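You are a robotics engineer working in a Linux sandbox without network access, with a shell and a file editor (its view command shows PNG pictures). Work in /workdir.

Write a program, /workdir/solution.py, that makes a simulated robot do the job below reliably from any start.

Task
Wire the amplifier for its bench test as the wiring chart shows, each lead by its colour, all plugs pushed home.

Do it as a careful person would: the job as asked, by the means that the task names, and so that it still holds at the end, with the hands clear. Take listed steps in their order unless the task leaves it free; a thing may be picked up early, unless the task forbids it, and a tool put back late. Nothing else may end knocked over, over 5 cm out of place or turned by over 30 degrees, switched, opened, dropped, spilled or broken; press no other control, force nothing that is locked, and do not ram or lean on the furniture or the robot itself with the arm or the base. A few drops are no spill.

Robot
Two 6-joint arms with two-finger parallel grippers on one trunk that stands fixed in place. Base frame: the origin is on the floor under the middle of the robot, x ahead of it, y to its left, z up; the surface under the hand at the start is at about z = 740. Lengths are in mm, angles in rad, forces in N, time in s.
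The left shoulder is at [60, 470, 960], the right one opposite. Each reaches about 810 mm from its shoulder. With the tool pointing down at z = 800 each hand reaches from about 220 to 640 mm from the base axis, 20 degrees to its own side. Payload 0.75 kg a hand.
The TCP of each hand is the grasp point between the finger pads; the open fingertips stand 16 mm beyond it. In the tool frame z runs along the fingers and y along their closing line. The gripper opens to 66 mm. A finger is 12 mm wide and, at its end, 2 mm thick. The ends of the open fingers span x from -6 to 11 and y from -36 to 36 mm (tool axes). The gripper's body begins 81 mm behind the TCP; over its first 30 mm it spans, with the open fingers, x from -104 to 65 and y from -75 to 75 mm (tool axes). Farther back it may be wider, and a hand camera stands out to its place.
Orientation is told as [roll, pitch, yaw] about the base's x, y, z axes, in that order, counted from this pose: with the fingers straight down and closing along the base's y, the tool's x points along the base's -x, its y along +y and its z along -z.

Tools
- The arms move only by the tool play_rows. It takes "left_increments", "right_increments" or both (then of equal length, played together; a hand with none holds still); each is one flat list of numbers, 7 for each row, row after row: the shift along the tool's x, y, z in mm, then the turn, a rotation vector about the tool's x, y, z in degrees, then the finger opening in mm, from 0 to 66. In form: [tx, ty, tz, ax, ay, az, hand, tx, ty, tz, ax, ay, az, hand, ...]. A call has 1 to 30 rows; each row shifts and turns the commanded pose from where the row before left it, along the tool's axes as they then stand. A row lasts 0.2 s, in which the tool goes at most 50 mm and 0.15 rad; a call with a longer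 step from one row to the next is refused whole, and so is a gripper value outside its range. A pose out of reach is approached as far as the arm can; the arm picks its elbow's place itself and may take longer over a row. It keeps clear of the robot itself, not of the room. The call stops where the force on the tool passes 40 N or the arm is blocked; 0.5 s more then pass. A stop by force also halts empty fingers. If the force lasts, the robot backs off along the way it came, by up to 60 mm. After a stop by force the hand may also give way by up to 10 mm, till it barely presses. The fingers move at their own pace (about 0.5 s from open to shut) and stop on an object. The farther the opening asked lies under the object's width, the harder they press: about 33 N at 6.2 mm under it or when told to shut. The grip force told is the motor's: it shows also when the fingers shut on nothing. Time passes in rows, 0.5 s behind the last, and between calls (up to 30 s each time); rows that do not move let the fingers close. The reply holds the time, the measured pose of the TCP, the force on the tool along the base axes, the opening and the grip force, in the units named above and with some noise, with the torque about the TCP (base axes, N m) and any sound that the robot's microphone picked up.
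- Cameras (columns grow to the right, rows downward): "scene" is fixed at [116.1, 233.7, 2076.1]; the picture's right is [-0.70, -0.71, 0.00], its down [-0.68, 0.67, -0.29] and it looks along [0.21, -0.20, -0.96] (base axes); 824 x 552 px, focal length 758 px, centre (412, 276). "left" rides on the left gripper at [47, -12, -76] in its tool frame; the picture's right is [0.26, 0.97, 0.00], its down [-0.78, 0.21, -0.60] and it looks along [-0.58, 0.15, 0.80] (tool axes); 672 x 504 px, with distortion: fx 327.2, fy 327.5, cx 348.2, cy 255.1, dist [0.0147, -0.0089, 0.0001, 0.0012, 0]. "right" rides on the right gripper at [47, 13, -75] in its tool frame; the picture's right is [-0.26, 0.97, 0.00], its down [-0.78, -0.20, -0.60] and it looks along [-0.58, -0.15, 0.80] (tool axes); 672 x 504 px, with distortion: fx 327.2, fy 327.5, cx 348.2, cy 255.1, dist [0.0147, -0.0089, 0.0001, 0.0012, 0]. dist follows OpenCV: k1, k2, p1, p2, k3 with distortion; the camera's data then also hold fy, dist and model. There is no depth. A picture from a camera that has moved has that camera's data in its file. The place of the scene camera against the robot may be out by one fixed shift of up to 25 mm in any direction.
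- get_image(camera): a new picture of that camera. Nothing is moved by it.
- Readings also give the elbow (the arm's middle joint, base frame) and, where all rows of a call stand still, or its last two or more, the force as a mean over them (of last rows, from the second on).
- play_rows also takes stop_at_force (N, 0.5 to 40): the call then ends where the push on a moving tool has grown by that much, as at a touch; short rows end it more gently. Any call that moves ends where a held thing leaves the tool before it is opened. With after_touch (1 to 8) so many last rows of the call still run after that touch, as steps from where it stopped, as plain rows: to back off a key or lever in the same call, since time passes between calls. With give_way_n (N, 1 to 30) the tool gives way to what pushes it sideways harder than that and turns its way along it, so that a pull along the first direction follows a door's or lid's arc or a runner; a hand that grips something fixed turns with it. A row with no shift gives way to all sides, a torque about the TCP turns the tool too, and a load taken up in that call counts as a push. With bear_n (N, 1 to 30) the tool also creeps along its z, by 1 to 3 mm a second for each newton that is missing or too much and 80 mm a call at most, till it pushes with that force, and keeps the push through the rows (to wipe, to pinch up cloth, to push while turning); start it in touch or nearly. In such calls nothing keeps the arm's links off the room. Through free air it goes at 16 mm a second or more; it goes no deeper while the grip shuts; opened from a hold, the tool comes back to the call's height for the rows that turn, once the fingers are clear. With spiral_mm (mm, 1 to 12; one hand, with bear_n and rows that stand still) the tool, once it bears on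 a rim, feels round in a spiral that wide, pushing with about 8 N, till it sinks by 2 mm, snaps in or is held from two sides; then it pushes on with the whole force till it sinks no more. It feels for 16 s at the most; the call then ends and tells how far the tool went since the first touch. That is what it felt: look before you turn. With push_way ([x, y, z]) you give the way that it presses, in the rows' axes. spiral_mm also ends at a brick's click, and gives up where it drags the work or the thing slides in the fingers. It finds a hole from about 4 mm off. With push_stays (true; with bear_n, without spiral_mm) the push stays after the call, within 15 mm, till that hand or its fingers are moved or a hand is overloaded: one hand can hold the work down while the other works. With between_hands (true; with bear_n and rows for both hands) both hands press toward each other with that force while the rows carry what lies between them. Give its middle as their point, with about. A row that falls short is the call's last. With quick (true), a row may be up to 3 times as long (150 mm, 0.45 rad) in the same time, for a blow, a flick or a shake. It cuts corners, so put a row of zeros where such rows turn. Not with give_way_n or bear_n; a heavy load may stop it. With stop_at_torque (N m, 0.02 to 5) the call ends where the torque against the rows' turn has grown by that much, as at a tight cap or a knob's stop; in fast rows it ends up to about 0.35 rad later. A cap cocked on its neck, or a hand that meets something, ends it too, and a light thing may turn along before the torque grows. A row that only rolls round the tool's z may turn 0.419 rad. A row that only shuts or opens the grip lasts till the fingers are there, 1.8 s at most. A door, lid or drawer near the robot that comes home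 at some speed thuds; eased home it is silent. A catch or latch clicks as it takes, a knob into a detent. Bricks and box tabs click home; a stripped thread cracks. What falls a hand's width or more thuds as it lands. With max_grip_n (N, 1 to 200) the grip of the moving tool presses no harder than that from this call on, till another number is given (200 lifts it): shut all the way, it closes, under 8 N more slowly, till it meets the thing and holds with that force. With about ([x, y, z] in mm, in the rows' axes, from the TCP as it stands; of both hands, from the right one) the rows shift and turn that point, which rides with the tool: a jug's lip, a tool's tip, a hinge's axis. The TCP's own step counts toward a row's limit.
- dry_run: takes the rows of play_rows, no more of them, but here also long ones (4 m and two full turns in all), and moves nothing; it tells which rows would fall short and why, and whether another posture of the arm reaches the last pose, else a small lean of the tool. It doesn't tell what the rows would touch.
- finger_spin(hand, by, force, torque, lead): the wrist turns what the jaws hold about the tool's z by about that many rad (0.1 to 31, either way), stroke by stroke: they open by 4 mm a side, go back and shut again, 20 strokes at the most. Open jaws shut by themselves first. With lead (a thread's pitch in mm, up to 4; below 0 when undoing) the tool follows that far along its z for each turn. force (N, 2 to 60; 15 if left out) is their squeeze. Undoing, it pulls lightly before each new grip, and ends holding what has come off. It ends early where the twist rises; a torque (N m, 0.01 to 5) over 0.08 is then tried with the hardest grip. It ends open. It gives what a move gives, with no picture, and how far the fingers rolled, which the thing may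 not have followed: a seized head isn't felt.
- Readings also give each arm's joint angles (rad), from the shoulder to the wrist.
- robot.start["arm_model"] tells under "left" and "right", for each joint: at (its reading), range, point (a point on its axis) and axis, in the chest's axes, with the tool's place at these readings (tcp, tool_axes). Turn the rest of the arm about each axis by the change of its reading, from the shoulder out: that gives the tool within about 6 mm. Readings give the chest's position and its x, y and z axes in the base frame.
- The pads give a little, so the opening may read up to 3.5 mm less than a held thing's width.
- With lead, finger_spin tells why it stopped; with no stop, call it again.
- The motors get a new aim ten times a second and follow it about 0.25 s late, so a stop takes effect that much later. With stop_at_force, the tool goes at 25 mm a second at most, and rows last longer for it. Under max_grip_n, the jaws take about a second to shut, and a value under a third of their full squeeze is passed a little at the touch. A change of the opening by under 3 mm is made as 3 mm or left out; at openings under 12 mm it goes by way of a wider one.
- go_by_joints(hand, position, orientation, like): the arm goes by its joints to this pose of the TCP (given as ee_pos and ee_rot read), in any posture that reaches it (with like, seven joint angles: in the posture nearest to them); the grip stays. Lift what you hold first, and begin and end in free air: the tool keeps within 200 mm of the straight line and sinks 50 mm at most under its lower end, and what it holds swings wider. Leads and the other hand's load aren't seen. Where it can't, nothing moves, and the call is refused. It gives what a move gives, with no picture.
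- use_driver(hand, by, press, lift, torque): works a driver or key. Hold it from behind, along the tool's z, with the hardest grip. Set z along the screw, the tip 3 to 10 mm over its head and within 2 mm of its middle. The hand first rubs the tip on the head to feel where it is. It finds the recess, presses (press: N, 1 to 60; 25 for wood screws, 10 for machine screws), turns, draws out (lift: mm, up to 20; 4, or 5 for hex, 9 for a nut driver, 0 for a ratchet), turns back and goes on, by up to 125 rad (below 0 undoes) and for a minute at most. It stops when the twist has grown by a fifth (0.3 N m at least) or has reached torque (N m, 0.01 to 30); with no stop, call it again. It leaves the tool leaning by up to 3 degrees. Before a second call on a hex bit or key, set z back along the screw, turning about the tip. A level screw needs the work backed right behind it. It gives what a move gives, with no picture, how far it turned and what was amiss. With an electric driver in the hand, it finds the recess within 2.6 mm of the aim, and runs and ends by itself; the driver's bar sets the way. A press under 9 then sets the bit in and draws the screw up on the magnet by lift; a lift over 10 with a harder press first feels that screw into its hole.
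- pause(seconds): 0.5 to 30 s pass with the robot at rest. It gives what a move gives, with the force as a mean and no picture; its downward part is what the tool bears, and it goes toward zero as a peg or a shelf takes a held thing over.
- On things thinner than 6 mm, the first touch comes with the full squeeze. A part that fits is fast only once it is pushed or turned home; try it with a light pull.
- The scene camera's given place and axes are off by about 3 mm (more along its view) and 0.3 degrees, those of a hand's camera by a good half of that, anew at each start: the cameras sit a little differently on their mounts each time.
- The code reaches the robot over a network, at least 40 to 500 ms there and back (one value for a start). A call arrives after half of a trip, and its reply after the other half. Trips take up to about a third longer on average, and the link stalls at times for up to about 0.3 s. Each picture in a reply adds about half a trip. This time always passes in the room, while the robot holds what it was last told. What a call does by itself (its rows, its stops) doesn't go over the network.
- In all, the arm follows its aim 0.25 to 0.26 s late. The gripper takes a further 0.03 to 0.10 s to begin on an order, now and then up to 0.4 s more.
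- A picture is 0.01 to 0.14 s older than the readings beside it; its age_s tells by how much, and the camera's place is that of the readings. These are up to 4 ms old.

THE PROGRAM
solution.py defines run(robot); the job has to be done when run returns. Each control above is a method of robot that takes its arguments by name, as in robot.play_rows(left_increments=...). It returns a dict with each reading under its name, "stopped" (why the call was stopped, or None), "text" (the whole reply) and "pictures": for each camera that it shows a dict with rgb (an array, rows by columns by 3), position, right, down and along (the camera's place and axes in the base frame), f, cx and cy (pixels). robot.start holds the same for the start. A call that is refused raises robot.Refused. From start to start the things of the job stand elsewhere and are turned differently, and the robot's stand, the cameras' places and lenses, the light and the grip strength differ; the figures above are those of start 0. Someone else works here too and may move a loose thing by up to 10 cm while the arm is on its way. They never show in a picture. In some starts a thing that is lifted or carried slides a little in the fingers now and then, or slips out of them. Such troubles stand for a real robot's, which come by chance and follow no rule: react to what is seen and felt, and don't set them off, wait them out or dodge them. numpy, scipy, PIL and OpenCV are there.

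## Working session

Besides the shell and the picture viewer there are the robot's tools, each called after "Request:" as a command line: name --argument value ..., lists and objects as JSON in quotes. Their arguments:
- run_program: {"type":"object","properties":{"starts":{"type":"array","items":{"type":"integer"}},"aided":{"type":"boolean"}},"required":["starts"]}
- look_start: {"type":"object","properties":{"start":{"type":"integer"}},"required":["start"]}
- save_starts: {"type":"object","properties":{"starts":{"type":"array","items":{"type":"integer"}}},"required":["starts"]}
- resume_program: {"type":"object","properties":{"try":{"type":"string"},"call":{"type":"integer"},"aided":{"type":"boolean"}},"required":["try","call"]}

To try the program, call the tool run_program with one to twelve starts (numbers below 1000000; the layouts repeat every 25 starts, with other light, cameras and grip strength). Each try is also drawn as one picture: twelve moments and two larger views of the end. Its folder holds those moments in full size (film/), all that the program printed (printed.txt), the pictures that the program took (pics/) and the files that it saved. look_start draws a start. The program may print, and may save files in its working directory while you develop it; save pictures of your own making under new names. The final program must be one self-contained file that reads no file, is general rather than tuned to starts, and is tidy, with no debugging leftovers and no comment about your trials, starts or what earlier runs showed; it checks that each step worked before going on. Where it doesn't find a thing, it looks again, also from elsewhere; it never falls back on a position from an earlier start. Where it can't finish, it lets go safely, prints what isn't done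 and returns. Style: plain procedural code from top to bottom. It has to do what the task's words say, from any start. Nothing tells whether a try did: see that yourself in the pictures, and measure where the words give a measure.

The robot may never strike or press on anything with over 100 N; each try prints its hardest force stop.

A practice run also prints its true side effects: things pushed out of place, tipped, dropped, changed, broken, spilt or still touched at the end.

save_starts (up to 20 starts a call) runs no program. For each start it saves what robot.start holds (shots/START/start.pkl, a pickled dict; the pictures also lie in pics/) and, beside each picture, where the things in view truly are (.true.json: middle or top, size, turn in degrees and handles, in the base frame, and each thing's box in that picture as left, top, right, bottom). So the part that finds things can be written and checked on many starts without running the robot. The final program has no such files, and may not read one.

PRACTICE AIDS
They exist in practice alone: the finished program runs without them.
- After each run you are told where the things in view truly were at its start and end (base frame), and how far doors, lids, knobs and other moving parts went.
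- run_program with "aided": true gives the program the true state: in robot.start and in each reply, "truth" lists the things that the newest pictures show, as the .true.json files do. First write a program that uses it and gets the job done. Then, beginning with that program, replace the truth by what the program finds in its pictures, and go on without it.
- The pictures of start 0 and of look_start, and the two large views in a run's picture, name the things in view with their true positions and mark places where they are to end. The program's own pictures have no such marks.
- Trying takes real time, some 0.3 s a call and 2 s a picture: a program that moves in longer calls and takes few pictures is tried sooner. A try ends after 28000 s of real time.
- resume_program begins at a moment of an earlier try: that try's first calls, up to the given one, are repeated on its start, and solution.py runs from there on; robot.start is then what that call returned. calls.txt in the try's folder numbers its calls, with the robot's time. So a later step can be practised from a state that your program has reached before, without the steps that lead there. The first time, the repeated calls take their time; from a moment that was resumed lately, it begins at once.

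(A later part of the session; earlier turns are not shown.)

```bash
cd /workdir; cmp solution.py bak/final_d.py && echo same; cat runs/039_start502/printed.txt | head -100; ls runs/039_start502 runs/039_start502/pics | head -120
```

```text
same
the black plug isn't seen in the fingers
the black plug isn't where it was
All ten plugs are home.
runs/039_start502:
calls.txt
film
film.png
pics
printed.txt
solution.py

runs/039_start502/pics:
000_left.json
000_left.png
000_right.json
000_right.png
000_scene.json
000_scene.png
006_left.json
006_left.png
008_left.json
008_left.png
011_left.json
011_left.png
013_left.json
013_left.png
016_left.json
016_left.png
018_left.json
018_left.png
022_right.json
022_right.png
025_right.json
025_right.png
027_right.json
027_right.png
030_right.json
030_right.png
032_right.json
032_right.png
035_right.json
035_right.png
037_right.json
037_right.png
040_right.json
040_right.png
042_right.json
042_right.png
046_left.json
046_left.png
049_left.json
049_left.png
051_left.json
051_left.png
054_left.json
054_left.png
057_left.json
057_left.png
060_left.json
060_left.png
079_left.json
079_left.png
082_left.json
082_left.png
085_left.json
085_left.png
089_right.json
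089_right.png
093_left.json
093_left.png
096_left.json
096_left.png
114_left.json
114_left.png
116_left.json
116_left.png
119_left.json
119_left.png
122_left.json
122_left.png
129_left.json
129_left.png
134_left.json
134_left.png
159_left.json
159_left.png
161_left.json
161_left.png
164_left.json
164_left.png
166_left.json
166_left.png
169_left.json
169_left.png
184_left.json
184_left.png
186_left.json
186_left.png
188_left.json
188_left.png
191_left.json
191_left.png
198_left.json
198_left.png
203_left.json
203_left.png
224_left.json
224_left.png
227_right.json
227_right.png
231_left.json
231_left.png
234_left.json
234_left.png
240_left.json
240_left.png
246_left.json
246_left.png
266_right.json
266_right.png
268_right.json
268_right.png
272_left.json
```

View /workdir/runs/039_start502/film.png

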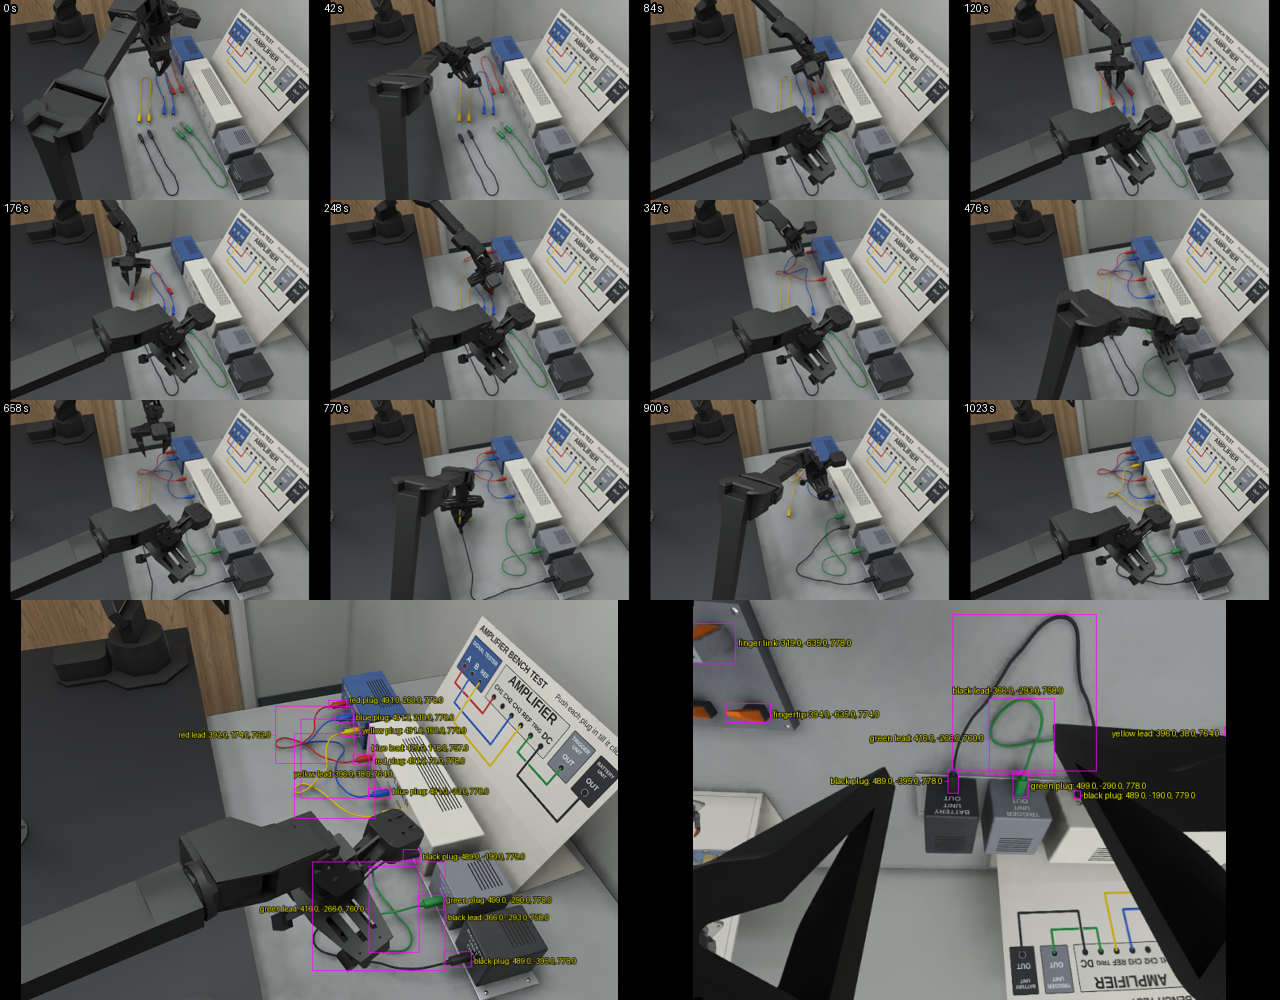

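```bash
cd /workdir; ls runs/039_start502/pics/*.png | sed 's/.*\///' | tr '\n' ' '; echo; tail -30 runs/039_start502/calls.txt | cut -c1-200; cat dev/ms.py | head -30; cat runs/039_start508/printed.txt; grep -n go_by runs/039_start508/calls.txt | cut -c1-200
```

```text
000_left.png 000_right.png 000_scene.png 006_left.png 008_left.png 011_left.png 013_left.png 016_left.png 018_left.png 022_right.png 025_right.png 027_right.png 030_right.png 032_right.png 035_right.png 037_right.png 040_right.png 042_right.png 046_left.png 049_left.png 051_left.png 054_left.png 057_left.png 060_left.png 079_left.png 082_left.png 085_left.png 089_right.png 093_left.png 096_left.png 114_left.png 116_left.png 119_left.png 122_left.png 129_left.png 134_left.png 159_left.png 161_left.png 164_left.png 166_left.png 169_left.png 184_left.png 186_left.png 188_left.png 191_left.png 198_left.png 203_left.png 224_left.png 227_right.png 231_left.png 234_left.png 240_left.png 246_left.png 266_right.png 268_right.png 272_left.png 275_left.png 281_left.png 287_left.png 310_right.png 312_right.png 315_right.png 318_right.png 324_right.png 329_right.png 356_right.png 358_right.png 360_right.png 363_right.png 377_right.png 379_right.png 381_right.png 384_right.png 390_right.png 396_right.png 422_right.png 424_right.png 426_right.png 429_right.png 435_right.png 441_right.png 458_right.png 462_left.png 465_right.png 467_right.png 470_right.png 476_right.png 485_right.png 487_right.png 489_right.png 491_right.png 494_left.png 496_left.png 498_left.png 501_right.png 504_right.png 506_right.png 508_right.png 511_left.png 514_right.png 516_right.png 519_right.png 533_right.png 535_right.png 537_right.png 540_right.png 546_right.png 552_right.png 570_left.png 572_left.png 574_left.png 577_left.png 584_left.png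 589_left.png 611_right.png 614_left.png 617_right.png 620_right.png 633_right.png 637_left.png 640_right.png 643_right.png 649_right.png 654_right.png 675_left.png 677_left.png 680_right.png 682_right.png 
598 976.7 s play_rows
599 977.0 s get_image
600 978.6 s play_rows
601 979.8 s play_rows
602 981.0 s play_rows
603 982.2 s play_rows
604 983.4 s play_rows
605 984.8 s play_rows
606 986.0 s play_rows
607 987.2 s play_rows
608 988.4 s play_rows
609 989.6 s play_rows
610 990.8 s play_rows
611 992.0 s play_rows
612 993.2 s play_rows
613 994.5 s play_rows
614 995.7 s play_rows
615 997.1 s play_rows
616 998.7 s play_rows
617 1001.9 s play_rows
618 1004.4 s play_rows
619 1004.7 s get_image
620 1008.0 s play_rows
621 1008.2 s get_image
622 1012.2 s play_rows
623 1015.4 s play_rows
624 1015.7 s get_image
625 1018.9 s play_rows
626 1019.2 s get_image
627 1022.4 s play_rows
import sys,glob,cv2,numpy as np
ims=[]
for a in sys.argv[1:]:
    r,ns=a.split(':')
    for n in ns.split(','):
        f=glob.glob(f'runs/{r}/pics/{int(n):03d}_*.png')[0]
        im=cv2.resize(cv2.imread(f)[::-1,::-1],None,fx=.5,fy=.5,interpolation=cv2.INTER_AREA);cv2.putText(im,r.split('start')[1]+' '+n,(5,18),0,.6,(0,255,255),2);ims.append(im)
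while len(ims)%4: ims.append(0*ims[0])
cv2.imwrite('v/a.png',np.vstack([np.hstack(ims[i:i+4]) for i in range(0,len(ims),4)]))
stopped in row 2 (right hand): the force on the tool passed its limit at 40 N (the readings are from after the stop); the commanded pose is now the measured one
All ten plugs are home.
1:1 1.2 s go_by_joints
3:3 4.3 s go_by_joints
305:305 500.7 s go_by_joints
315:315 522.6 s go_by_joints
```

```bash
cd /workdir; python3 dev/ms.py 039_start502:675,677,680,682,467,470,476,485,487,489,491,494; cp v/a.png v/a502.png; ls runs/039_start508/pics/*.png | sed 's/.*\///' | tr '\n' ' '; echo; sed -n 285,320p runs/039_start508/calls.txt
```

```text
000_left.png 000_right.png 000_scene.png 006_left.png 008_left.png 011_left.png 013_left.png 016_left.png 018_left.png 022_right.png 025_right.png 027_right.png 030_right.png 032_right.png 035_right.png 037_right.png 040_right.png 042_right.png 046_left.png 049_left.png 051_left.png 055_right.png 058_right.png 061_right.png 082_left.png 084_left.png 087_left.png 090_left.png 097_left.png 103_left.png 124_left.png 126_left.png 129_left.png 132_left.png 149_left.png 151_left.png 154_left.png 157_left.png 163_left.png 169_left.png 190_left.png 194_right.png 196_right.png 199_right.png 215_left.png 217_left.png 219_left.png 222_left.png 229_left.png 234_left.png 257_right.png 259_right.png 261_right.png 265_right.png 268_right.png 282_right.png 284_right.png 286_right.png 289_right.png 292_right.png 308_right.png 310_right.png 312_right.png 315_right.png 322_right.png 327_right.png 356_right.png 360_left.png 363_right.png 365_right.png 367_right.png 369_right.png 372_right.png 374_right.png 377_right.png 390_right.png 394_left.png 397_right.png 400_right.png 406_right.png 412_right.png 437_right.png 439_right.png 441_right.png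 444_right.png 450_right.png 455_right.png 483_right.png 485_right.png 488_right.png 490_right.png 492_right.png 495_right.png 511_right.png 513_right.png 515_right.png 518_right.png 524_right.png 529_right.png 554_right.png 556_right.png 558_right.png 561_right.png 567_right.png 573_right.png 591_right.png 593_right.png 595_right.png 598_right.png 605_right.png 610_right.png 629_left.png 631_left.png 633_left.png 637_left.png 643_left.png 648_left.png 670_right.png 673_left.png 676_right.png 679_right.png 692_right.png 695_left.png 699_right.png 702_right.png 708_right.png 713_right.png 732_left.png 735_left.png 738_right.png 740_right.png 
285 475.8 s play_rows
286 476.1 s get_image
287 477.7 s play_rows
288 478.9 s play_rows
289 480.1 s play_rows
290 481.4 s play_rows
291 482.6 s play_rows
292 483.9 s play_rows
293 485.1 s play_rows
294 486.3 s play_rows
295 487.6 s play_rows
296 488.8 s play_rows
297 490.0 s play_rows
298 491.2 s play_rows
299 492.5 s play_rows
300 493.7 s play_rows
301 494.9 s play_rows
302 496.2 s play_rows
303 497.4 s play_rows
304 499.7 s play_rows
305 500.7 s go_by_joints
306 506.0 s play_rows
307 507.5 s play_rows
308 508.7 s play_rows
309 509.9 s play_rows
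310 511.6 s play_rows
311 513.2 s play_rows
312 517.5 s play_rows
313 517.8 s get_image
314 521.6 s play_rows
315 522.6 s go_by_joints
316 526.3 s play_rows
317 526.6 s get_image
318 530.7 s play_rows
319 533.9 s play_rows
320 534.2 s get_image
```

View /workdir/v/a502.png

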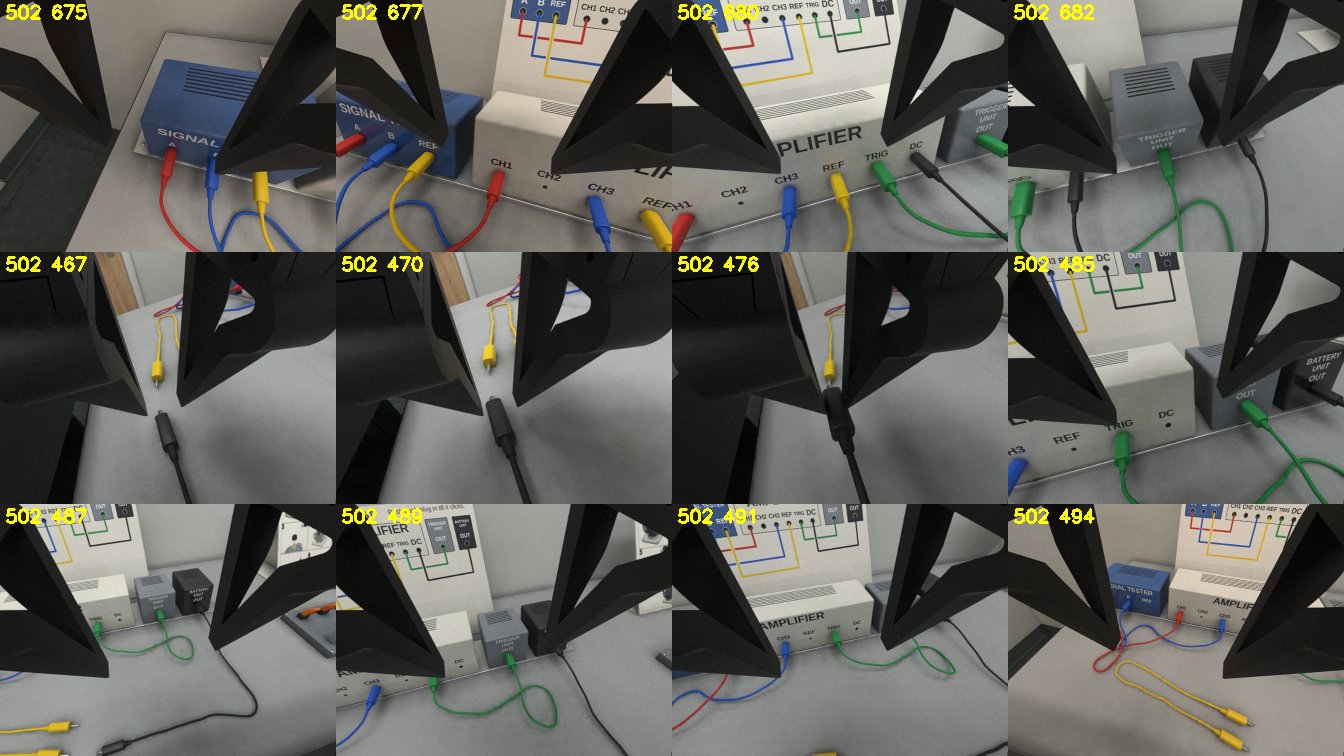

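```bash
cd /workdir; python3 dev/ms.py 039_start508:312,315,322,327,356,360,363,365,732,735,738,740; cp v/a.png v/a508.png; grep -n "def push_home" -A95 solution.py | head -200
```

```text
1430:def push_home(job, arm, socket, target, hardest=29):
1431-    """Push ever harder, rocking a plug that sticks, and let go once it snaps; gives whether it did."""
1432-    arm["held"].update(socket=socket, target=target, heard=len(job["sounds"]))
1433-    force, lead, rocking = 2.5, 2, itertools.cycle(np.radians([2.5, -2.5, 5, -5]))
1434-    for _ in range(30):
1435-        depth, felt = pin_depth(arm, target), np.linalg.norm(arm["force"])
1436-        if force > (13 if depth < 2.5 else hardest) or (felt > 37.5 and lead == 0):
1437-            break
1438-        if felt > 31:  # a stretched arm is stiff along itself, so that its lead loads the pin sideways
1439-            lead = max(lead - 1, 0)
1440-        sticks = force > 15 and depth < PLUGS[COLOURS[socket]][2] - 7
1441-        step_in(job, arm, target @ turn(1, next(rocking) if sticks else 0.0), depth + lead, force)
1442-        if has_snapped(job, arm):
1443-            press_on(job, arm, target)
1444-            break
1445-        if pin_depth(arm, target) < depth + 1.2:
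1446-            force += 3.3 if force < 17 else 1.5 if sticks else 2.5
1447-    step_in(job, arm, target, pin_depth(arm, target) + 0.3, 2.0)
1448-    if not has_snapped(job, arm):
1449-        return False
1450-    job["plugged"].add(socket)
1451-    let_go(job, arm)
1452-    return True
1453-
1454-
1455-def draw_back(job, arm, depth):
1456-    """Take the pin straight out of its socket, pulling ever harder while it sticks."""
1457-    target, force = arm["held"]["target"], 6.0
1458-    while pin_depth(arm, target) > 3:
1459-        if force > 32:
1460-            raise Setback("the plug is stuck")
1461-        before = pin_depth(arm, target)
1462-        step_in(job, arm, target, before - 2, -force)
1463-        force += 2.5 if pin_depth(arm, target) > before - 1.2 else 0
1464-    glide(job, arm, pin_at(arm, target, min(depth, pin_depth(arm, target))), step=5)
1465-    arm["held"]["socket"] = None
1466-
1467-
1468-def plug_in(job, arm, socket):
1469-    """Put the held plug into the socket, feeling round for the hole if the pin meets the rim."""
1470-    for _ in range(2):
1471-        if measure_held(job, arm, HELD_DOUBT, 0.08)[1] < 0.4:
1472-            raise Setback(f"the {COLOURS[socket]} plug isn't seen in the fingers")
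1473-        hole = aim_at_socket(job, arm, socket)
1474-        for y, z in PROBES:
1475-            target = hole @ shift(0, y, z)
1476-            for depth in (-10.5, -7, -4, -1.5):
1477-                if depth > pin_depth(arm, target) + 1:
1478-                    step_in(job, arm, target, depth)
1479-            if push_home(job, arm, socket, target):
1480-                return
1481-            entered = pin_depth(arm, target) > 4
1482-            draw_back(job, arm, -9)
1483-            if entered:
1484-                break
1485-        glide(job, arm, pin_at(arm, hole, -30), shift(0, 0, 45) @ pin_at(arm, hole, -110))
1486-    raise Setback(f"the {COLOURS[socket]} plug doesn't go into {socket}")
1487-
1488-
1489-def grip_in_socket(job, socket, out):
1490-    """Grip a plug that stands out of its socket by so much; gives the arm, the grip and the socket as it sees it."""
1491-    colour, pushes = COLOURS[socket], push_costs(job, socket, (16,))
1492-    if not pushes:
1493-        raise Setback(f"{socket} can't be reached")
1494-    _, arm, tilt, along = pushes[0]
1495-    grip = new_grip(colour, tilt, along)
1496-    held = inverse(grip_pose(np.eye(4), colour, grip))
1497-    target = socket_frame(job, socket) @ turn(0, best_roll(job, arm, held, socket)[1])
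1498-    goal = target @ shift(-out, 0, 0) @ inverse(held)
1499-    arm["opening"] = grip["opening"]
1500-    travel(job, arm, goal @ shift(0, 0, -HOVER))
1501-    come_down(job, arm, goal, (33, 18))
1502-    take_hold(job, arm, goal @ held, colour, goal, grip)
1503-    arm["held"].update(socket=socket, target=target, heard=len(job["sounds"]))
1504-    arm["taken at"] = None
1505-    return arm, grip, target
1506-
1507-
1508-def push_again(job, socket, out):
1509-    """Push in a plug that stands out of its socket; the next look tells if it is home."""
1510-    job["pushed again"].append(socket)
1511-    arm, _, target = grip_in_socket(job, socket, out)
1512-    if not push_home(job, arm, socket, target, hardest=29 if out > SEATED else 22):
1513-        let_go(job, arm)
1514-
1515-
1516-def unplug(job, socket, out):
1517-    """Pull out a plug that pushing doesn't seat, and lay it down, so that its socket can be cleared."""
1518-    colour = COLOURS[socket]
1519-    job["pushed again"] = [other for other in job["pushed again"] if other != socket]
1520-    arm, grip, _ = grip_in_socket(job, socket, out)
1521-    lying = socket_frame(job, socket) @ shift(-100, 0, PLUGS[colour][0] - SOCKET_HEIGHT)
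1522-    spot = min([laid for _, laid, _ in relay_spots(job, lying, colour)[:20]] + [lying],
1523-               key=lambda laid: max(strain(job, arm, grip_pose(laid, colour, grip), grip["opening"]), 1.5))
1524-    arm["taken at"] = grip_pose(spot, colour, grip)
1525-    draw_back(job, arm, -30)
```

View /workdir/v/a508.png

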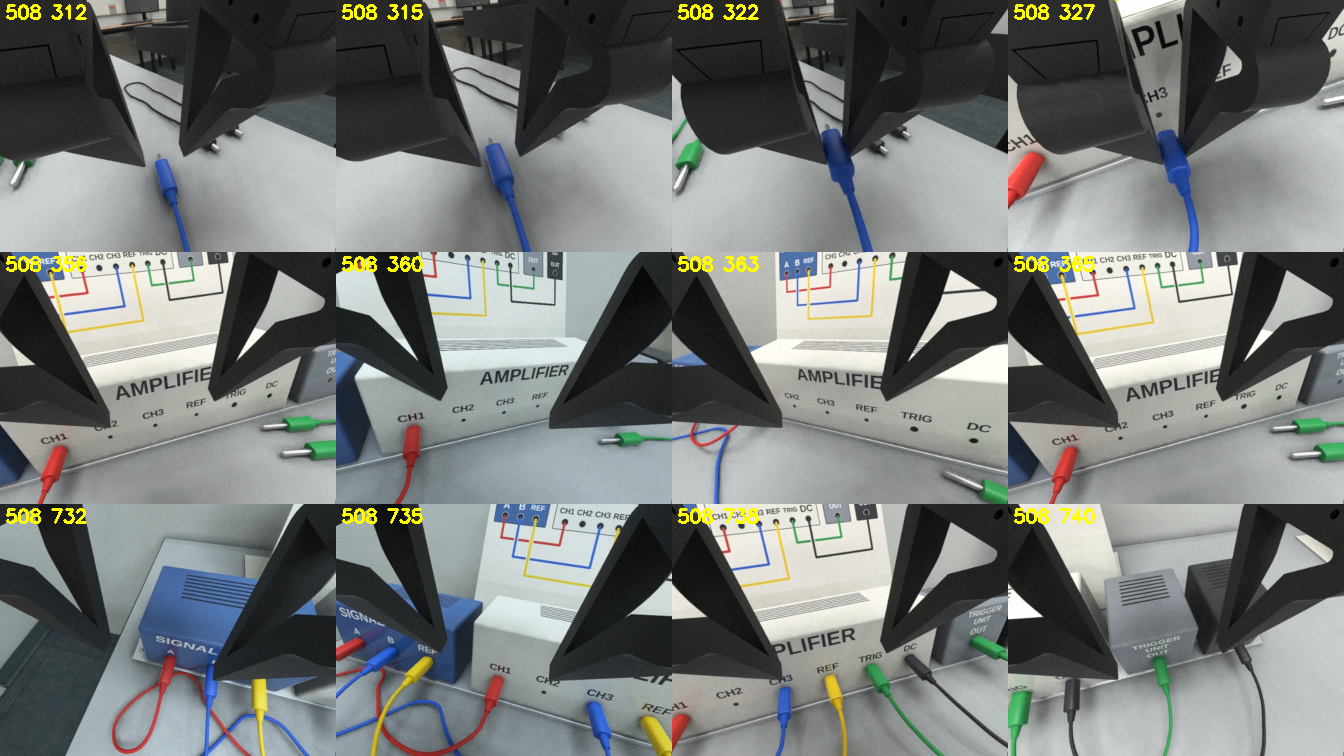

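Request:
run_program --starts '[750015,750016,750017,750018,750019,750020,750022,750023,750024,750007,750012,750010]'

```text
start 750015: the program ran to its end; ended at 782 s after 569 calls; force stops 0; side effects: none; picture: runs/040_start750015/film.png
truly, at the start (base frame, mm): red lead middle [480.0, 2.0, 743.0]; red plug middle [539.0, -121.0, 746.0], turned 31.0 degrees; red plug middle [504.0, -135.0, 746.0], turned -168.0 degrees; blue lead middle [420.0, 185.0, 743.0]; blue plug middle [428.0, 47.0, 746.0], turned 166.0 degrees; blue plug middle [390.0, 50.0, 746.0], turned 5.0 degrees; yellow lead middle [304.0, 85.0, 743.0]; yellow plug middle [306.0, -53.0, 746.0], turned 3.0 degrees; yellow plug middle [268.0, -48.0, 746.0], turned 3.0 degrees; green lead middle [478.0, -451.0, 743.0]; green plug middle [524.0, -313.0, 747.0], turned -4.0 degrees; green plug middle [487.0, -305.0, 747.0], turned 163.0 degrees; black lead middle [335.0, -238.0, 743.0]; black plug middle [425.0, -135.0, 746.0], turned -23.0 degrees; black plug middle [393.0, -115.0, 746.0], turned 137.0 degrees
truly, at the end (base frame, mm): red lead middle [500.0, 129.0, 754.0]; red plug middle [541.0, 20.0, 778.0], turned 89.0 degrees; red plug middle [541.0, 210.0, 778.0], turned -105.0 degrees; blue lead middle [438.0, 38.0, 758.0]; blue plug middle [541.0, -84.0, 778.0], turned -97.0 degrees; blue plug middle [541.0, 160.0, 778.0], turned -161.0 degrees; yellow lead middle [439.0, -12.0, 759.0]; yellow plug middle [541.0, -136.0, 778.0], turned 125.0 degrees; yellow plug middle [541.0, 110.0, 778.0], turned 92.0 degrees; green lead middle [411.0, -265.0, 754.0]; green plug middle [549.0, -340.0, 778.0], turned -89.0 degrees; green plug middle [549.0, -188.0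, 778.0], turned 91.0 degrees; black lead middle [424.0, -341.0, 763.0]; black plug middle [539.0, -240.0, 778.0], turned 90.0 degrees; black plug middle [538.0, -445.0, 777.0], turned -86.0 degrees; finger link middle [368.0, -685.0, 778.0], turned 90.0 degrees
All ten plugs are home.

start 750016: the program ran to its end; ended at 951 s after 645 calls; force stops 0; side effects: none; picture: runs/040_start750016/film.png
truly, at the start (base frame, mm): red lead middle [502.0, 86.0, 743.0]; red plug middle [486.0, -50.0, 746.0], turned -4.0 degrees; red plug middle [448.0, -41.0, 746.0], turned 4.0 degrees; blue lead middle [494.0, -35.0, 743.0]; blue plug middle [491.0, -164.0, 746.0], turned 153.0 degrees; blue plug middle [450.0, -173.0, 746.0], turned 165.0 degrees; yellow lead middle [377.0, 48.0, 743.0]; yellow plug middle [315.0, -76.0, 746.0], turned -25.0 degrees; yellow plug middle [283.0, -54.0, 746.0], turned -25.0 degrees; green lead middle [484.0, -406.0, 743.0]; green plug middle [494.0, -260.0, 747.0], turned 10.0 degrees; green plug middle [457.0, -262.0, 747.0], turned 177.0 degrees; black lead middle [302.0, -405.0, 743.0]; black plug middle [389.0, -300.0, 746.0], turned -21.0 degrees; black plug middle [356.0, -281.0, 746.0], turned 138.0 degrees; wiring chart middle [752.0, -94.0, 891.0], turned -90.0 degrees
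truly, at the end (base frame, mm): red lead middle [503.0, 118.0, 756.0]; red plug middle [541.0, 210.0, 778.0], turned 92.0 degrees; red plug middle [541.0, 20.0, 778.0], turned 90.0 degrees; blue lead middle [498.0, 66.0, 759.0]; blue plug middle [541.0, -84.0, 778.0], turned -87.0 degrees; blue plug middle [541.0, 160.0, 778.0], turned 75.0 degrees; yellow lead middle [446.0, -12.0, 760.0]; yellow plug middle [541.0, -136.0, 778.0], turned 80.0 degrees; yellow plug middle [541.0, 110.0, 778.0], turned 93.0 degrees; green lead middle [431.0, -311.0, 754.0]; green plug middle [549.0, -340.0, 778.0], turned -88.0 degrees; green plug middle [549.0, -188.0, 778.0], turned -81.0 degrees; black lead middle [446.0, -349.0, 759.0]; black plug middle [539.0, -445.0, 778.0], turned -77.0 degrees; black plug middle [539.0, -240.0, 778.0], turned -94.0 degrees; finger link middle [369.0, -685.0, 778.0], turned 90.0 degrees
the black plug isn't where it was
the black plug isn't where it was
All ten plugs are home.

start 750017: the program ran to its end; ended at 656 s after 498 calls; force stops 0; side effects: none; picture: runs/040_start750017/film.png
truly, at the start (base frame, mm): red lead middle [511.0, 18.0, 743.0]; red plug middle [538.0, -119.0, 746.0], turned 4.0 degrees; red plug middle [500.0, -116.0, 746.0], turned 165.0 degrees; blue lead middle [419.0, 21.0, 743.0]; blue plug middle [435.0, -116.0, 746.0], turned 169.0 degrees; blue plug middle [397.0, -115.0, 746.0], turned 8.0 degrees; yellow lead middle [314.0, 63.0, 743.0]; yellow plug middle [347.0, -72.0, 746.0], turned 16.0 degrees; yellow plug middle [309.0, -75.0, 746.0], turned 15.0 degrees; green lead middle [382.0, -327.0, 745.0]; green plug middle [479.0, -220.0, 747.0], turned -29.0 degrees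; green plug middle [448.0, -198.0, 747.0], turned 138.0 degrees; black lead middle [458.0, -425.0, 743.0]; black plug middle [391.0, -306.0, 746.0], turned 48.0 degrees; black plug middle [361.0, -330.0, 746.0], turned -153.0 degrees; wiring chart middle [754.0, -207.0, 891.0], turned -86.0 degrees
truly, at the end (base frame, mm): red lead middle [502.0, 134.0, 754.0]; red plug middle [541.0, 20.0, 778.0], turned 89.0 degrees; red plug middle [541.0, 210.0, 778.0], turned 130.0 degrees; blue lead middle [475.0, 72.0, 760.0]; blue plug middle [541.0, -85.0, 778.0], turned -89.0 degrees; blue plug middle [541.0, 160.0, 778.0], turned -93.0 degrees; yellow lead middle [439.0, -13.0, 758.0]; yellow plug middle [541.0, -136.0, 778.0], turned -90.0 degrees; yellow plug middle [541.0, 110.0, 778.0], turned 113.0 degrees; green lead middle [448.0, -328.0, 759.0]; green plug middle [549.0, -340.0, 778.0], turned -89.0 degrees; green plug middle [549.0, -188.0, 778.0], turned 82.0 degrees; black lead middle [416.0, -346.0, 754.0]; black plug middle [538.0, -445.0, 777.0], turned -84.0 degrees; black plug middle [539.0, -240.0, 777.0], turned -83.0 degrees; finger link middle [368.0, -685.0, 778.0], turned 90.0 degrees
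All ten plugs are home.

start 750018: the program ran to its end; ended at 821 s after 538 calls; force stops 1, the hardest at 40 N; side effects: none; picture: runs/040_start750018/film.png
truly, at the start (base frame, mm): red lead middle [381.0, 35.0, 743.0]; red plug middle [470.0, -69.0, 746.0], turned -156.0 degrees; red plug middle [439.0, -91.0, 746.0], turned -156.0 degrees; blue lead middle [368.0, 130.0, 743.0]; blue plug middle [401.0, -3.0, 747.0], turned -140.0 degrees; blue plug middle [363.0, -10.0, 746.0], turned 18.0 degrees; yellow lead middle [268.0, 209.0, 743.0]; yellow plug middle [313.0, 79.0, 746.0], turned 25.0 degrees; yellow plug middle [275.0, 71.0, 746.0], turned 26.0 degrees; green lead middle [407.0, -316.0, 745.0]; green plug middle [506.0, -208.0, 747.0], turned -29.0 degrees; green plug middle [474.0, -187.0, 747.0], turned -27.0 degrees; black lead middle [376.0, -327.0, 743.0]; black plug middle [335.0, -198.0, 746.0], turned 34.0 degrees; black plug middle [301.0, -214.0, 746.0], turned -165.0 degrees
truly, at the end (base frame, mm): red lead middle [444.0, 146.0, 756.0]; red plug middle [541.0, 70.0, 778.0], turned 91.0 degrees; red plug middle [541.0, 260.0, 778.0], turned -91.0 degrees; blue lead middle [440.0, 92.0, 759.0]; blue plug middle [541.0, -34.0, 778.0], turned 89.0 degrees; blue plug middle [541.0, 210.0, 778.0], turned 96.0 degrees; yellow lead middle [421.0, 38.0, 759.0]; yellow plug middle [541.0, 160.0, 778.0], turned -104.0 degrees; yellow plug middle [541.0, -87.0, 778.0], turned -88.0 degrees; green lead middle [438.0, -254.0, 759.0]; green plug middle [549.0, -138.0, 778.0], turned 67.0 degrees; green plug middle [549.0, -290.0, 778.0], turned -89.0 degrees; black lead middle [438.0, -298.0, 759.0]; black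 plug middle [539.0, -191.0, 778.0], turned 100.0 degrees; black plug middle [539.0, -395.0, 778.0], turned -88.0 degrees; finger link middle [368.0, -635.0, 778.0], turned 90.0 degrees
stopped in row 2 (left hand): the force on the tool passed its limit at 40 N (the readings are from after the stop); the commanded pose is now the measured one
All ten plugs are home.

start 750019: the program ran to its end; ended at 940 s after 523 calls; force stops 0; side effects: none; picture: runs/040_start750019/film.png
truly, at the start (base frame, mm): red lead middle [451.0, 183.0, 743.0]; red plug middle [523.0, 65.0, 746.0], turned 34.0 degrees; red plug middle [488.0, 50.0, 746.0], turned 30.0 degrees; blue lead middle [355.0, 24.0, 746.0]; blue plug middle [397.0, -106.0, 746.0], turned 178.0 degrees; blue plug middle [359.0, -111.0, 746.0], turned 18.0 degrees; yellow lead middle [374.0, 157.0, 743.0]; yellow plug middle [330.0, 27.0, 746.0], turned -19.0 degrees; yellow plug middle [295.0, 42.0, 746.0], turned -18.0 degrees; green lead middle [525.0, -311.0, 744.0]; green plug middle [509.0, -166.0, 747.0], turned 39.0 degrees; green plug middle [477.0, -187.0, 747.0], turned -153.0 degrees; black lead middle [406.0, -412.0, 743.0]; black plug middle [357.0, -285.0, 746.0], turned 39.0 degrees; black plug middle [324.0, -304.0, 746.0], turned -161.0 degrees
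truly, at the end (base frame, mm): red lead middle [443.0, 101.0, 758.0]; red plug middle [541.0, 20.0, 778.0], turned 90.0 degrees; red plug middle [541.0, 210.0, 778.0], turned -92.0 degrees; blue lead middle [448.0, 38.0, 758.0]; blue plug middle [541.0, -84.0, 778.0], turned -95.0 degrees; blue plug middle [541.0, 160.0, 778.0], turned -93.0 degrees; yellow lead middle [435.0, -1.0, 758.0]; yellow plug middle [541.0, -136.0, 778.0], turned 79.0 degrees; yellow plug middle [541.0, 110.0, 778.0], turned -105.0 degrees; green lead middle [429.0, -282.0, 756.0]; green plug middle [549.0, -188.0, 778.0], turned -78.0 degrees; green plug middle [549.0, -340.0, 778.0], turned -88.0 degrees; black lead middle [415.0, -344.0, 756.0]; black plug middle [538.0, -445.0, 777.0], turned -74.0 degrees; black plug middle [539.0, -240.0, 778.0], turned -44.0 degrees; finger link middle [368.0, -685.0, 778.0], turned 90.0 degrees
All ten plugs are home.

start 750020: the program ran to its end; ended at 725 s after 502 calls; force stops 0; side effects: none; picture: runs/040_start750020/film.png
truly, at the start (base frame, mm): red lead middle [427.0, 167.0, 743.0]; red plug middle [452.0, 31.0, 746.0], turned 11.0 degrees; red plug middle [415.0, 31.0, 746.0], turned 167.0 degrees; blue lead middle [388.0, 144.0, 744.0]; blue plug middle [372.0, 7.0, 746.0], turned -1.0 degrees; blue plug middle [336.0, 17.0, 746.0], turned -7.0 degrees; yellow lead middle [313.0, 132.0, 743.0]; yellow plug middle [291.0, -5.0, 746.0], turned -7.0 degrees; yellow plug middle [255.0, 7.0, 746.0], turned -7.0 degrees; green lead middle [327.0, -219.0, 743.0]; green plug middle [416.0, -103.0, 747.0], turned -21.0 degrees; green plug middle [383.0, -84.0, 747.0], turned 145.0 degrees; black lead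 middle [340.0, -281.0, 744.0]; black plug middle [329.0, -145.0, 747.0], turned -27.0 degrees; black plug middle [293.0, -153.0, 746.0], turned -178.0 degrees; wiring chart middle [701.0, -90.0, 891.0], turned -87.0 degrees
truly, at the end (base frame, mm): red lead middle [445.0, 198.0, 756.0]; red plug middle [491.0, 70.0, 778.0], turned -148.0 degrees; red plug middle [491.0, 260.0, 778.0], turned -93.0 degrees; blue lead middle [394.0, 88.0, 757.0]; blue plug middle [491.0, -33.0, 778.0], turned 89.0 degrees; blue plug middle [491.0, 210.0, 778.0], turned -93.0 degrees; yellow lead middle [371.0, 37.0, 757.0]; yellow plug middle [491.0, 160.0, 778.0], turned 138.0 degrees; yellow plug middle [491.0, -86.0, 778.0], turned 170.0 degrees; green lead middle [361.0, -216.0, 756.0]; green plug middle [499.0, -290.0, 778.0], turned -90.0 degrees; green plug middle [499.0, -138.0, 778.0], turned 60.0 degrees; black lead middle [393.0, -299.0, 760.0]; black plug middle [489.0, -190.0, 778.0], turned -97.0 degrees; black plug middle [489.0, -395.0, 778.0], turned -89.0 degrees; finger link middle [319.0, -635.0, 778.0], turned 90.0 degrees
All ten plugs are home.

start 750022: the program ran to its end; ended at 757 s after 517 calls; force stops 0; side effects: none; picture: runs/040_start750022/film.png
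truly, at the start (base frame, mm): red lead middle [442.0, 79.0, 743.0]; red plug middle [473.0, -56.0, 746.0], turned 18.0 degrees; red plug middle [435.0, -59.0, 747.0], turned -51.0 degrees; blue lead middle [438.0, -88.0, 743.0]; blue plug middle [475.0, -221.0, 746.0], turned 171.0 degrees; blue plug middle [437.0, -226.0, 746.0], turned 17.0 degrees; yellow lead middle [252.0, -18.0, 743.0]; yellow plug middle [293.0, -150.0, 746.0], turned 19.0 degrees; yellow plug middle [256.0, -156.0, 746.0], turned 20.0 degrees; green lead middle [496.0, -463.0, 743.0]; green plug middle [471.0, -319.0, 747.0], turned 24.0 degrees; green plug middle [435.0, -330.0, 747.0], turned -169.0 degrees; black lead middle [407.0, -374.0, 743.0]; black plug middle [374.0, -242.0, 746.0], turned 32.0 degrees; black plug middle [339.0, -256.0, 746.0], turned -168.0 degrees
truly, at the end (base frame, mm): red lead middle [471.0, 99.0, 769.0]; red plug middle [541.0, 160.0, 778.0], turned 100.0 degrees; red plug middle [541.0, -30.0, 778.0], turned -92.0 degrees; blue lead middle [503.0, 9.0, 757.0]; blue plug middle [541.0, -135.0, 778.0], turned -88.0 degrees; blue plug middle [541.0, 110.0, 778.0], turned 91.0 degrees; yellow lead middle [422.0, -63.0, 758.0]; yellow plug middle [541.0, 60.0, 778.0], turned 90.0 degrees; yellow plug middle [541.0, -187.0, 778.0], turned -70.0 degrees; green lead middle [414.0, -336.0, 757.0]; green plug middle [549.0, -390.0, 778.0], turned 84.0 degrees; green plug middle [549.0, -238.0, 778.0], turned 84.0 degrees; black lead middle [416.0, -395.0, 757.0]; black plug middle [539.0, -495.0, 778.0], turned 90.0 degrees; black plug middle [539.0, -290.0, 778.0], turned -90.0 degrees; finger link middle [368.0, -735.0, 778.0], turned 90.0 degrees
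the black plug isn't seen in the fingers
All ten plugs are home.

start 750023: the program ran to its end; ended at 922 s after 653 calls; force stops 1, the hardest at 40 N; side effects: none; picture: runs/040_start750023/film.png
truly, at the start (base frame, mm): red lead middle [474.0, 102.0, 743.0]; red plug middle [480.0, -36.0, 746.0], turned 5.0 degrees; red plug middle [442.0, -33.0, 746.0], turned 165.0 degrees; blue lead middle [337.0, 114.0, 743.0]; blue plug middle [379.0, -18.0, 746.0], turned -180.0 degrees; blue plug middle [342.0, -24.0, 746.0], turned 20.0 degrees; yellow lead middle [440.0, 21.0, 743.0]; yellow plug middle [421.0, -115.0, 746.0], turned -8.0 degrees; yellow plug middle [385.0, -103.0, 746.0], turned -8.0 degrees; green lead middle [417.0, -380.0, 744.0]; green plug middle [497.0, -254.0, 747.0], turned 150.0 degrees; green plug middle [460.0, -244.0, 747.0], turned 155.0 degrees; black lead middle [346.0, -313.0, 744.0]; black plug middle [326.0, -180.0, 746.0], turned 22.0 degrees; black plug middle [289.0, -189.0, 746.0], turned 25.0 degrees; wiring chart middle [758.0, -72.0, 891.0], turned -95.0 degrees
truly, at the end (base frame, mm): red lead middle [462.0, 41.0, 763.0]; red plug middle [541.0, 159.0, 778.0], turned 149.0 degrees; red plug middle [541.0, -30.0, 778.0], turned -91.0 degrees; blue lead middle [436.0, -11.0, 763.0]; blue plug middle [541.0, -134.0, 778.0], turned -157.0 degrees; blue plug middle [541.0, 110.0, 778.0], turned -159.0 degrees; yellow lead middle [444.0, -28.0, 758.0]; yellow plug middle [541.0, 60.0, 778.0], turned 91.0 degrees; yellow plug middle [541.0, -186.0, 778.0], turned 154.0 degrees; green lead middle [424.0, -320.0, 755.0]; green plug middle [549.0, -238.0, 778.0], turned -90.0 degrees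; green plug middle [549.0, -390.0, 778.0], turned -90.0 degrees; black lead middle [416.0, -399.0, 753.0]; black plug middle [538.0, -495.0, 777.0], turned 77.0 degrees; black plug middle [538.0, -290.0, 777.0], turned -83.0 degrees; finger link middle [368.0, -735.0, 778.0], turned 90.0 degrees
stopped in row 2 (left hand): the force on the tool passed its limit at 40 N (the readings are from after the stop); the commanded pose is now the measured one
All ten plugs are home.

start 750024: the program ran to its end; ended at 703 s after 473 calls; force stops 0; side effects: none; picture: runs/040_start750024/film.png
truly, at the start (base frame, mm): red lead middle [451.0, 165.0, 744.0]; red plug middle [506.0, 36.0, 746.0], turned -175.0 degrees; red plug middle [462.0, 29.0, 746.0], turned -167.0 degrees; blue lead middle [471.0, 156.0, 743.0]; blue plug middle [415.0, 30.0, 747.0], turned -126.0 degrees; blue plug middle [384.0, 51.0, 746.0], turned -16.0 degrees; yellow lead middle [254.0, 54.0, 743.0]; yellow plug middle [310.0, -72.0, 746.0], turned 26.0 degrees; yellow plug middle [273.0, -83.0, 746.0], turned -174.0 degrees; green lead middle [475.0, -247.0, 743.0]; green plug middle [479.0, -101.0, 747.0], turned 12.0 degrees; green plug middle [441.0, -105.0, 747.0], turned 180.0 degrees; black lead middle [335.0, -278.0, 743.0]; black plug middle [395.0, -156.0, 746.0], turned -8.0 degrees; black plug middle [359.0, -144.0, 746.0], turned 151.0 degrees
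truly, at the end (base frame, mm): red lead middle [443.0, 151.0, 755.0]; red plug middle [541.0, 70.0, 778.0], turned -144.0 degrees; red plug middle [541.0, 260.0, 778.0], turned -92.0 degrees; blue lead middle [439.0, 90.0, 760.0]; blue plug middle [541.0, -34.0, 778.0], turned 89.0 degrees; blue plug middle [541.0, 210.0, 778.0], turned -124.0 degrees; yellow lead middle [421.0, 37.0, 759.0]; yellow plug middle [541.0, 160.0, 778.0], turned -175.0 degrees; yellow plug middle [541.0, -87.0, 778.0], turned -90.0 degrees; green lead middle [458.0, -257.0, 765.0]; green plug middle [549.0, -138.0, 778.0], turned -90.0 degrees; green plug middle [549.0, -290.0, 778.0], turned -89.0 degrees; black lead middle [421.0, -304.0, 757.0]; black plug middle [539.0, -395.0, 778.0], turned -89.0 degrees; black plug middle [539.0, -190.0, 778.0], turned 155.0 degrees; finger link middle [368.0, -635.0, 778.0], turned 90.0 degrees
All ten plugs are home.

start 750007: the program ran to its end; ended at 774 s after 517 calls; force stops 0; side effects: none; picture: runs/040_start750007/film.png
truly, at the start (base frame, mm): red lead middle [513.0, -50.0, 743.0]; red plug middle [482.0, -186.0, 746.0], turned -24.0 degrees; red plug middle [451.0, -165.0, 746.0], turned 137.0 degrees; blue lead middle [368.0, 157.0, 743.0]; blue plug middle [383.0, 19.0, 746.0], turned 169.0 degrees; blue plug middle [345.0, 20.0, 746.0], turned 8.0 degrees; yellow lead middle [286.0, 37.0, 743.0]; yellow plug middle [335.0, -93.0, 746.0], turned 23.0 degrees; yellow plug middle [298.0, -101.0, 746.0], turned 23.0 degrees; green lead middle [465.0, -447.0, 743.0]; green plug middle [524.0, -313.0, 747.0], turned -10.0 degrees; green plug middle [488.0, -302.0, 747.0], turned 157.0 degrees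; black lead middle [306.0, -378.0, 743.0]; black plug middle [346.0, -248.0, 746.0], turned 0.0 degrees; black plug middle [309.0, -242.0, 746.0], turned 160.0 degrees
truly, at the end (base frame, mm): red lead middle [507.0, 115.0, 757.0]; red plug middle [541.0, 20.0, 778.0], turned -90.0 degrees; red plug middle [541.0, 210.0, 778.0], turned -94.0 degrees; blue lead middle [443.0, 79.0, 763.0]; blue plug middle [541.0, 160.0, 778.0], turned -104.0 degrees; blue plug middle [541.0, -84.0, 778.0], turned -92.0 degrees; yellow lead middle [439.0, -12.0, 759.0]; yellow plug middle [541.0, -136.0, 778.0], turned -145.0 degrees; yellow plug middle [541.0, 110.0, 778.0], turned 85.0 degrees; green lead middle [435.0, -318.0, 757.0]; green plug middle [549.0, -340.0, 778.0], turned -90.0 degrees; green plug middle [549.0, -188.0, 778.0], turned -88.0 degrees; black lead middle [416.0, -345.0, 756.0]; black plug middle [538.0, -445.0, 777.0], turned -87.0 degrees; black plug middle [539.0, -240.0, 778.0], turned -90.0 degrees; finger link middle [368.0, -685.0, 778.0], turned 90.0 degrees
All ten plugs are home.

start 750012: the program ran to its end; ended at 1046 s after 644 calls; force stops 0; side effects: none; picture: runs/040_start750012/film.png
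truly, at the start (base frame, mm): red lead middle [523.0, 129.0, 743.0]; red plug middle [511.0, -11.0, 746.0], turned -15.0 degrees; red plug middle [477.0, 5.0, 746.0], turned 145.0 degrees; blue lead middle [452.0, -1.0, 743.0]; blue plug middle [421.0, -137.0, 746.0], turned 134.0 degrees; blue plug middle [391.0, -114.0, 746.0], turned -28.0 degrees; yellow lead middle [290.0, 75.0, 743.0]; yellow plug middle [331.0, -57.0, 746.0], turned 20.0 degrees; yellow plug middle [294.0, -63.0, 746.0], turned 20.0 degrees; green lead middle [529.0, -310.0, 743.0]; green plug middle [531.0, -162.0, 747.0], turned 23.0 degrees; green plug middle [495.0, -173.0, 747.0], turned -170.0 degrees; black lead middle [382.0, -365.0, 743.0]; black plug middle [409.0, -232.0, 746.0], turned 7.0 degrees; black plug middle [371.0, -230.0, 746.0], turned 166.0 degrees; wiring chart middle [750.0, -141.0, 891.0], turned -93.0 degrees
truly, at the end (base frame, mm): red lead middle [499.0, 149.0, 758.0]; red plug middle [541.0, 210.0, 778.0], turned 91.0 degrees; red plug middle [541.0, 20.0, 778.0], turned 89.0 degrees; blue lead middle [496.0, 55.0, 755.0]; blue plug middle [541.0, -84.0, 778.0], turned -92.0 degrees; blue plug middle [541.0, 160.0, 778.0], turned 93.0 degrees; yellow lead middle [439.0, -12.0, 759.0]; yellow plug middle [541.0, -136.0, 778.0], turned -97.0 degrees; yellow plug middle [541.0, 110.0, 778.0], turned 90.0 degrees; green lead middle [434.0, -280.0, 756.0]; green plug middle [549.0, -188.0, 778.0], turned -61.0 degrees; green plug middle [549.0, -340.0, 778.0], turned -89.0 degrees; black lead middle [430.0, -342.0, 755.0]; black plug middle [538.0, -240.0, 777.0], turned -72.0 degrees; black plug middle [538.0, -445.0, 777.0], turned -83.0 degrees; finger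 link middle [368.0, -685.0, 778.0], turned 90.0 degrees
the black plug isn't seen in the fingers
All ten plugs are home.

start 750010: the program ran to its end; ended at 692 s after 529 calls; force stops 0; side effects: none; picture: runs/040_start750010/film.png
truly, at the start (base frame, mm): red lead middle [534.0, 159.0, 743.0]; red plug middle [534.0, 18.0, 746.0], turned 140.0 degrees; red plug middle [503.0, 39.0, 746.0], turned 137.0 degrees; blue lead middle [377.0, 191.0, 743.0]; blue plug middle [417.0, 58.0, 746.0], turned 179.0 degrees; blue plug middle [379.0, 52.0, 746.0], turned 18.0 degrees; yellow lead middle [311.0, 47.0, 743.0]; yellow plug middle [368.0, -79.0, 746.0], turned 26.0 degrees; yellow plug middle [332.0, -89.0, 746.0], turned 26.0 degrees; green lead middle [510.0, -301.0, 743.0]; green plug middle [520.0, -156.0, 747.0], turned 10.0 degrees; green plug middle [482.0, -158.0, 747.0], turned 177.0 degrees; black lead middle [423.0, -351.0, 743.0]; black plug middle [371.0, -225.0, 746.0], turned 40.0 degrees; black plug middle [339.0, -244.0, 746.0], turned -160.0 degrees
truly, at the end (base frame, mm): red lead middle [434.0, 114.0, 758.0]; red plug middle [541.0, 20.0, 778.0], turned 90.0 degrees; red plug middle [541.0, 210.0, 778.0], turned -93.0 degrees; blue lead middle [422.0, 37.0, 756.0]; blue plug middle [541.0, 160.0, 778.0], turned -158.0 degrees; blue plug middle [541.0, -84.0, 778.0], turned -89.0 degrees; yellow lead middle [439.0, -13.0, 762.0]; yellow plug middle [541.0, -137.0, 778.0], turned -89.0 degrees; yellow plug middle [541.0, 110.0, 778.0], turned 94.0 degrees; green lead middle [493.0, -322.0, 756.0]; green plug middle [549.0, -188.0, 778.0], turned -77.0 degrees; green plug middle [549.0, -340.0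, 778.0], turned -89.0 degrees; black lead middle [490.0, -373.0, 755.0]; black plug middle [539.0, -445.0, 778.0], turned -92.0 degrees; black plug middle [539.0, -240.0, 778.0], turned -162.0 degrees; finger link middle [368.0, -685.0, 778.0], turned 90.0 degrees
All ten plugs are home.
```

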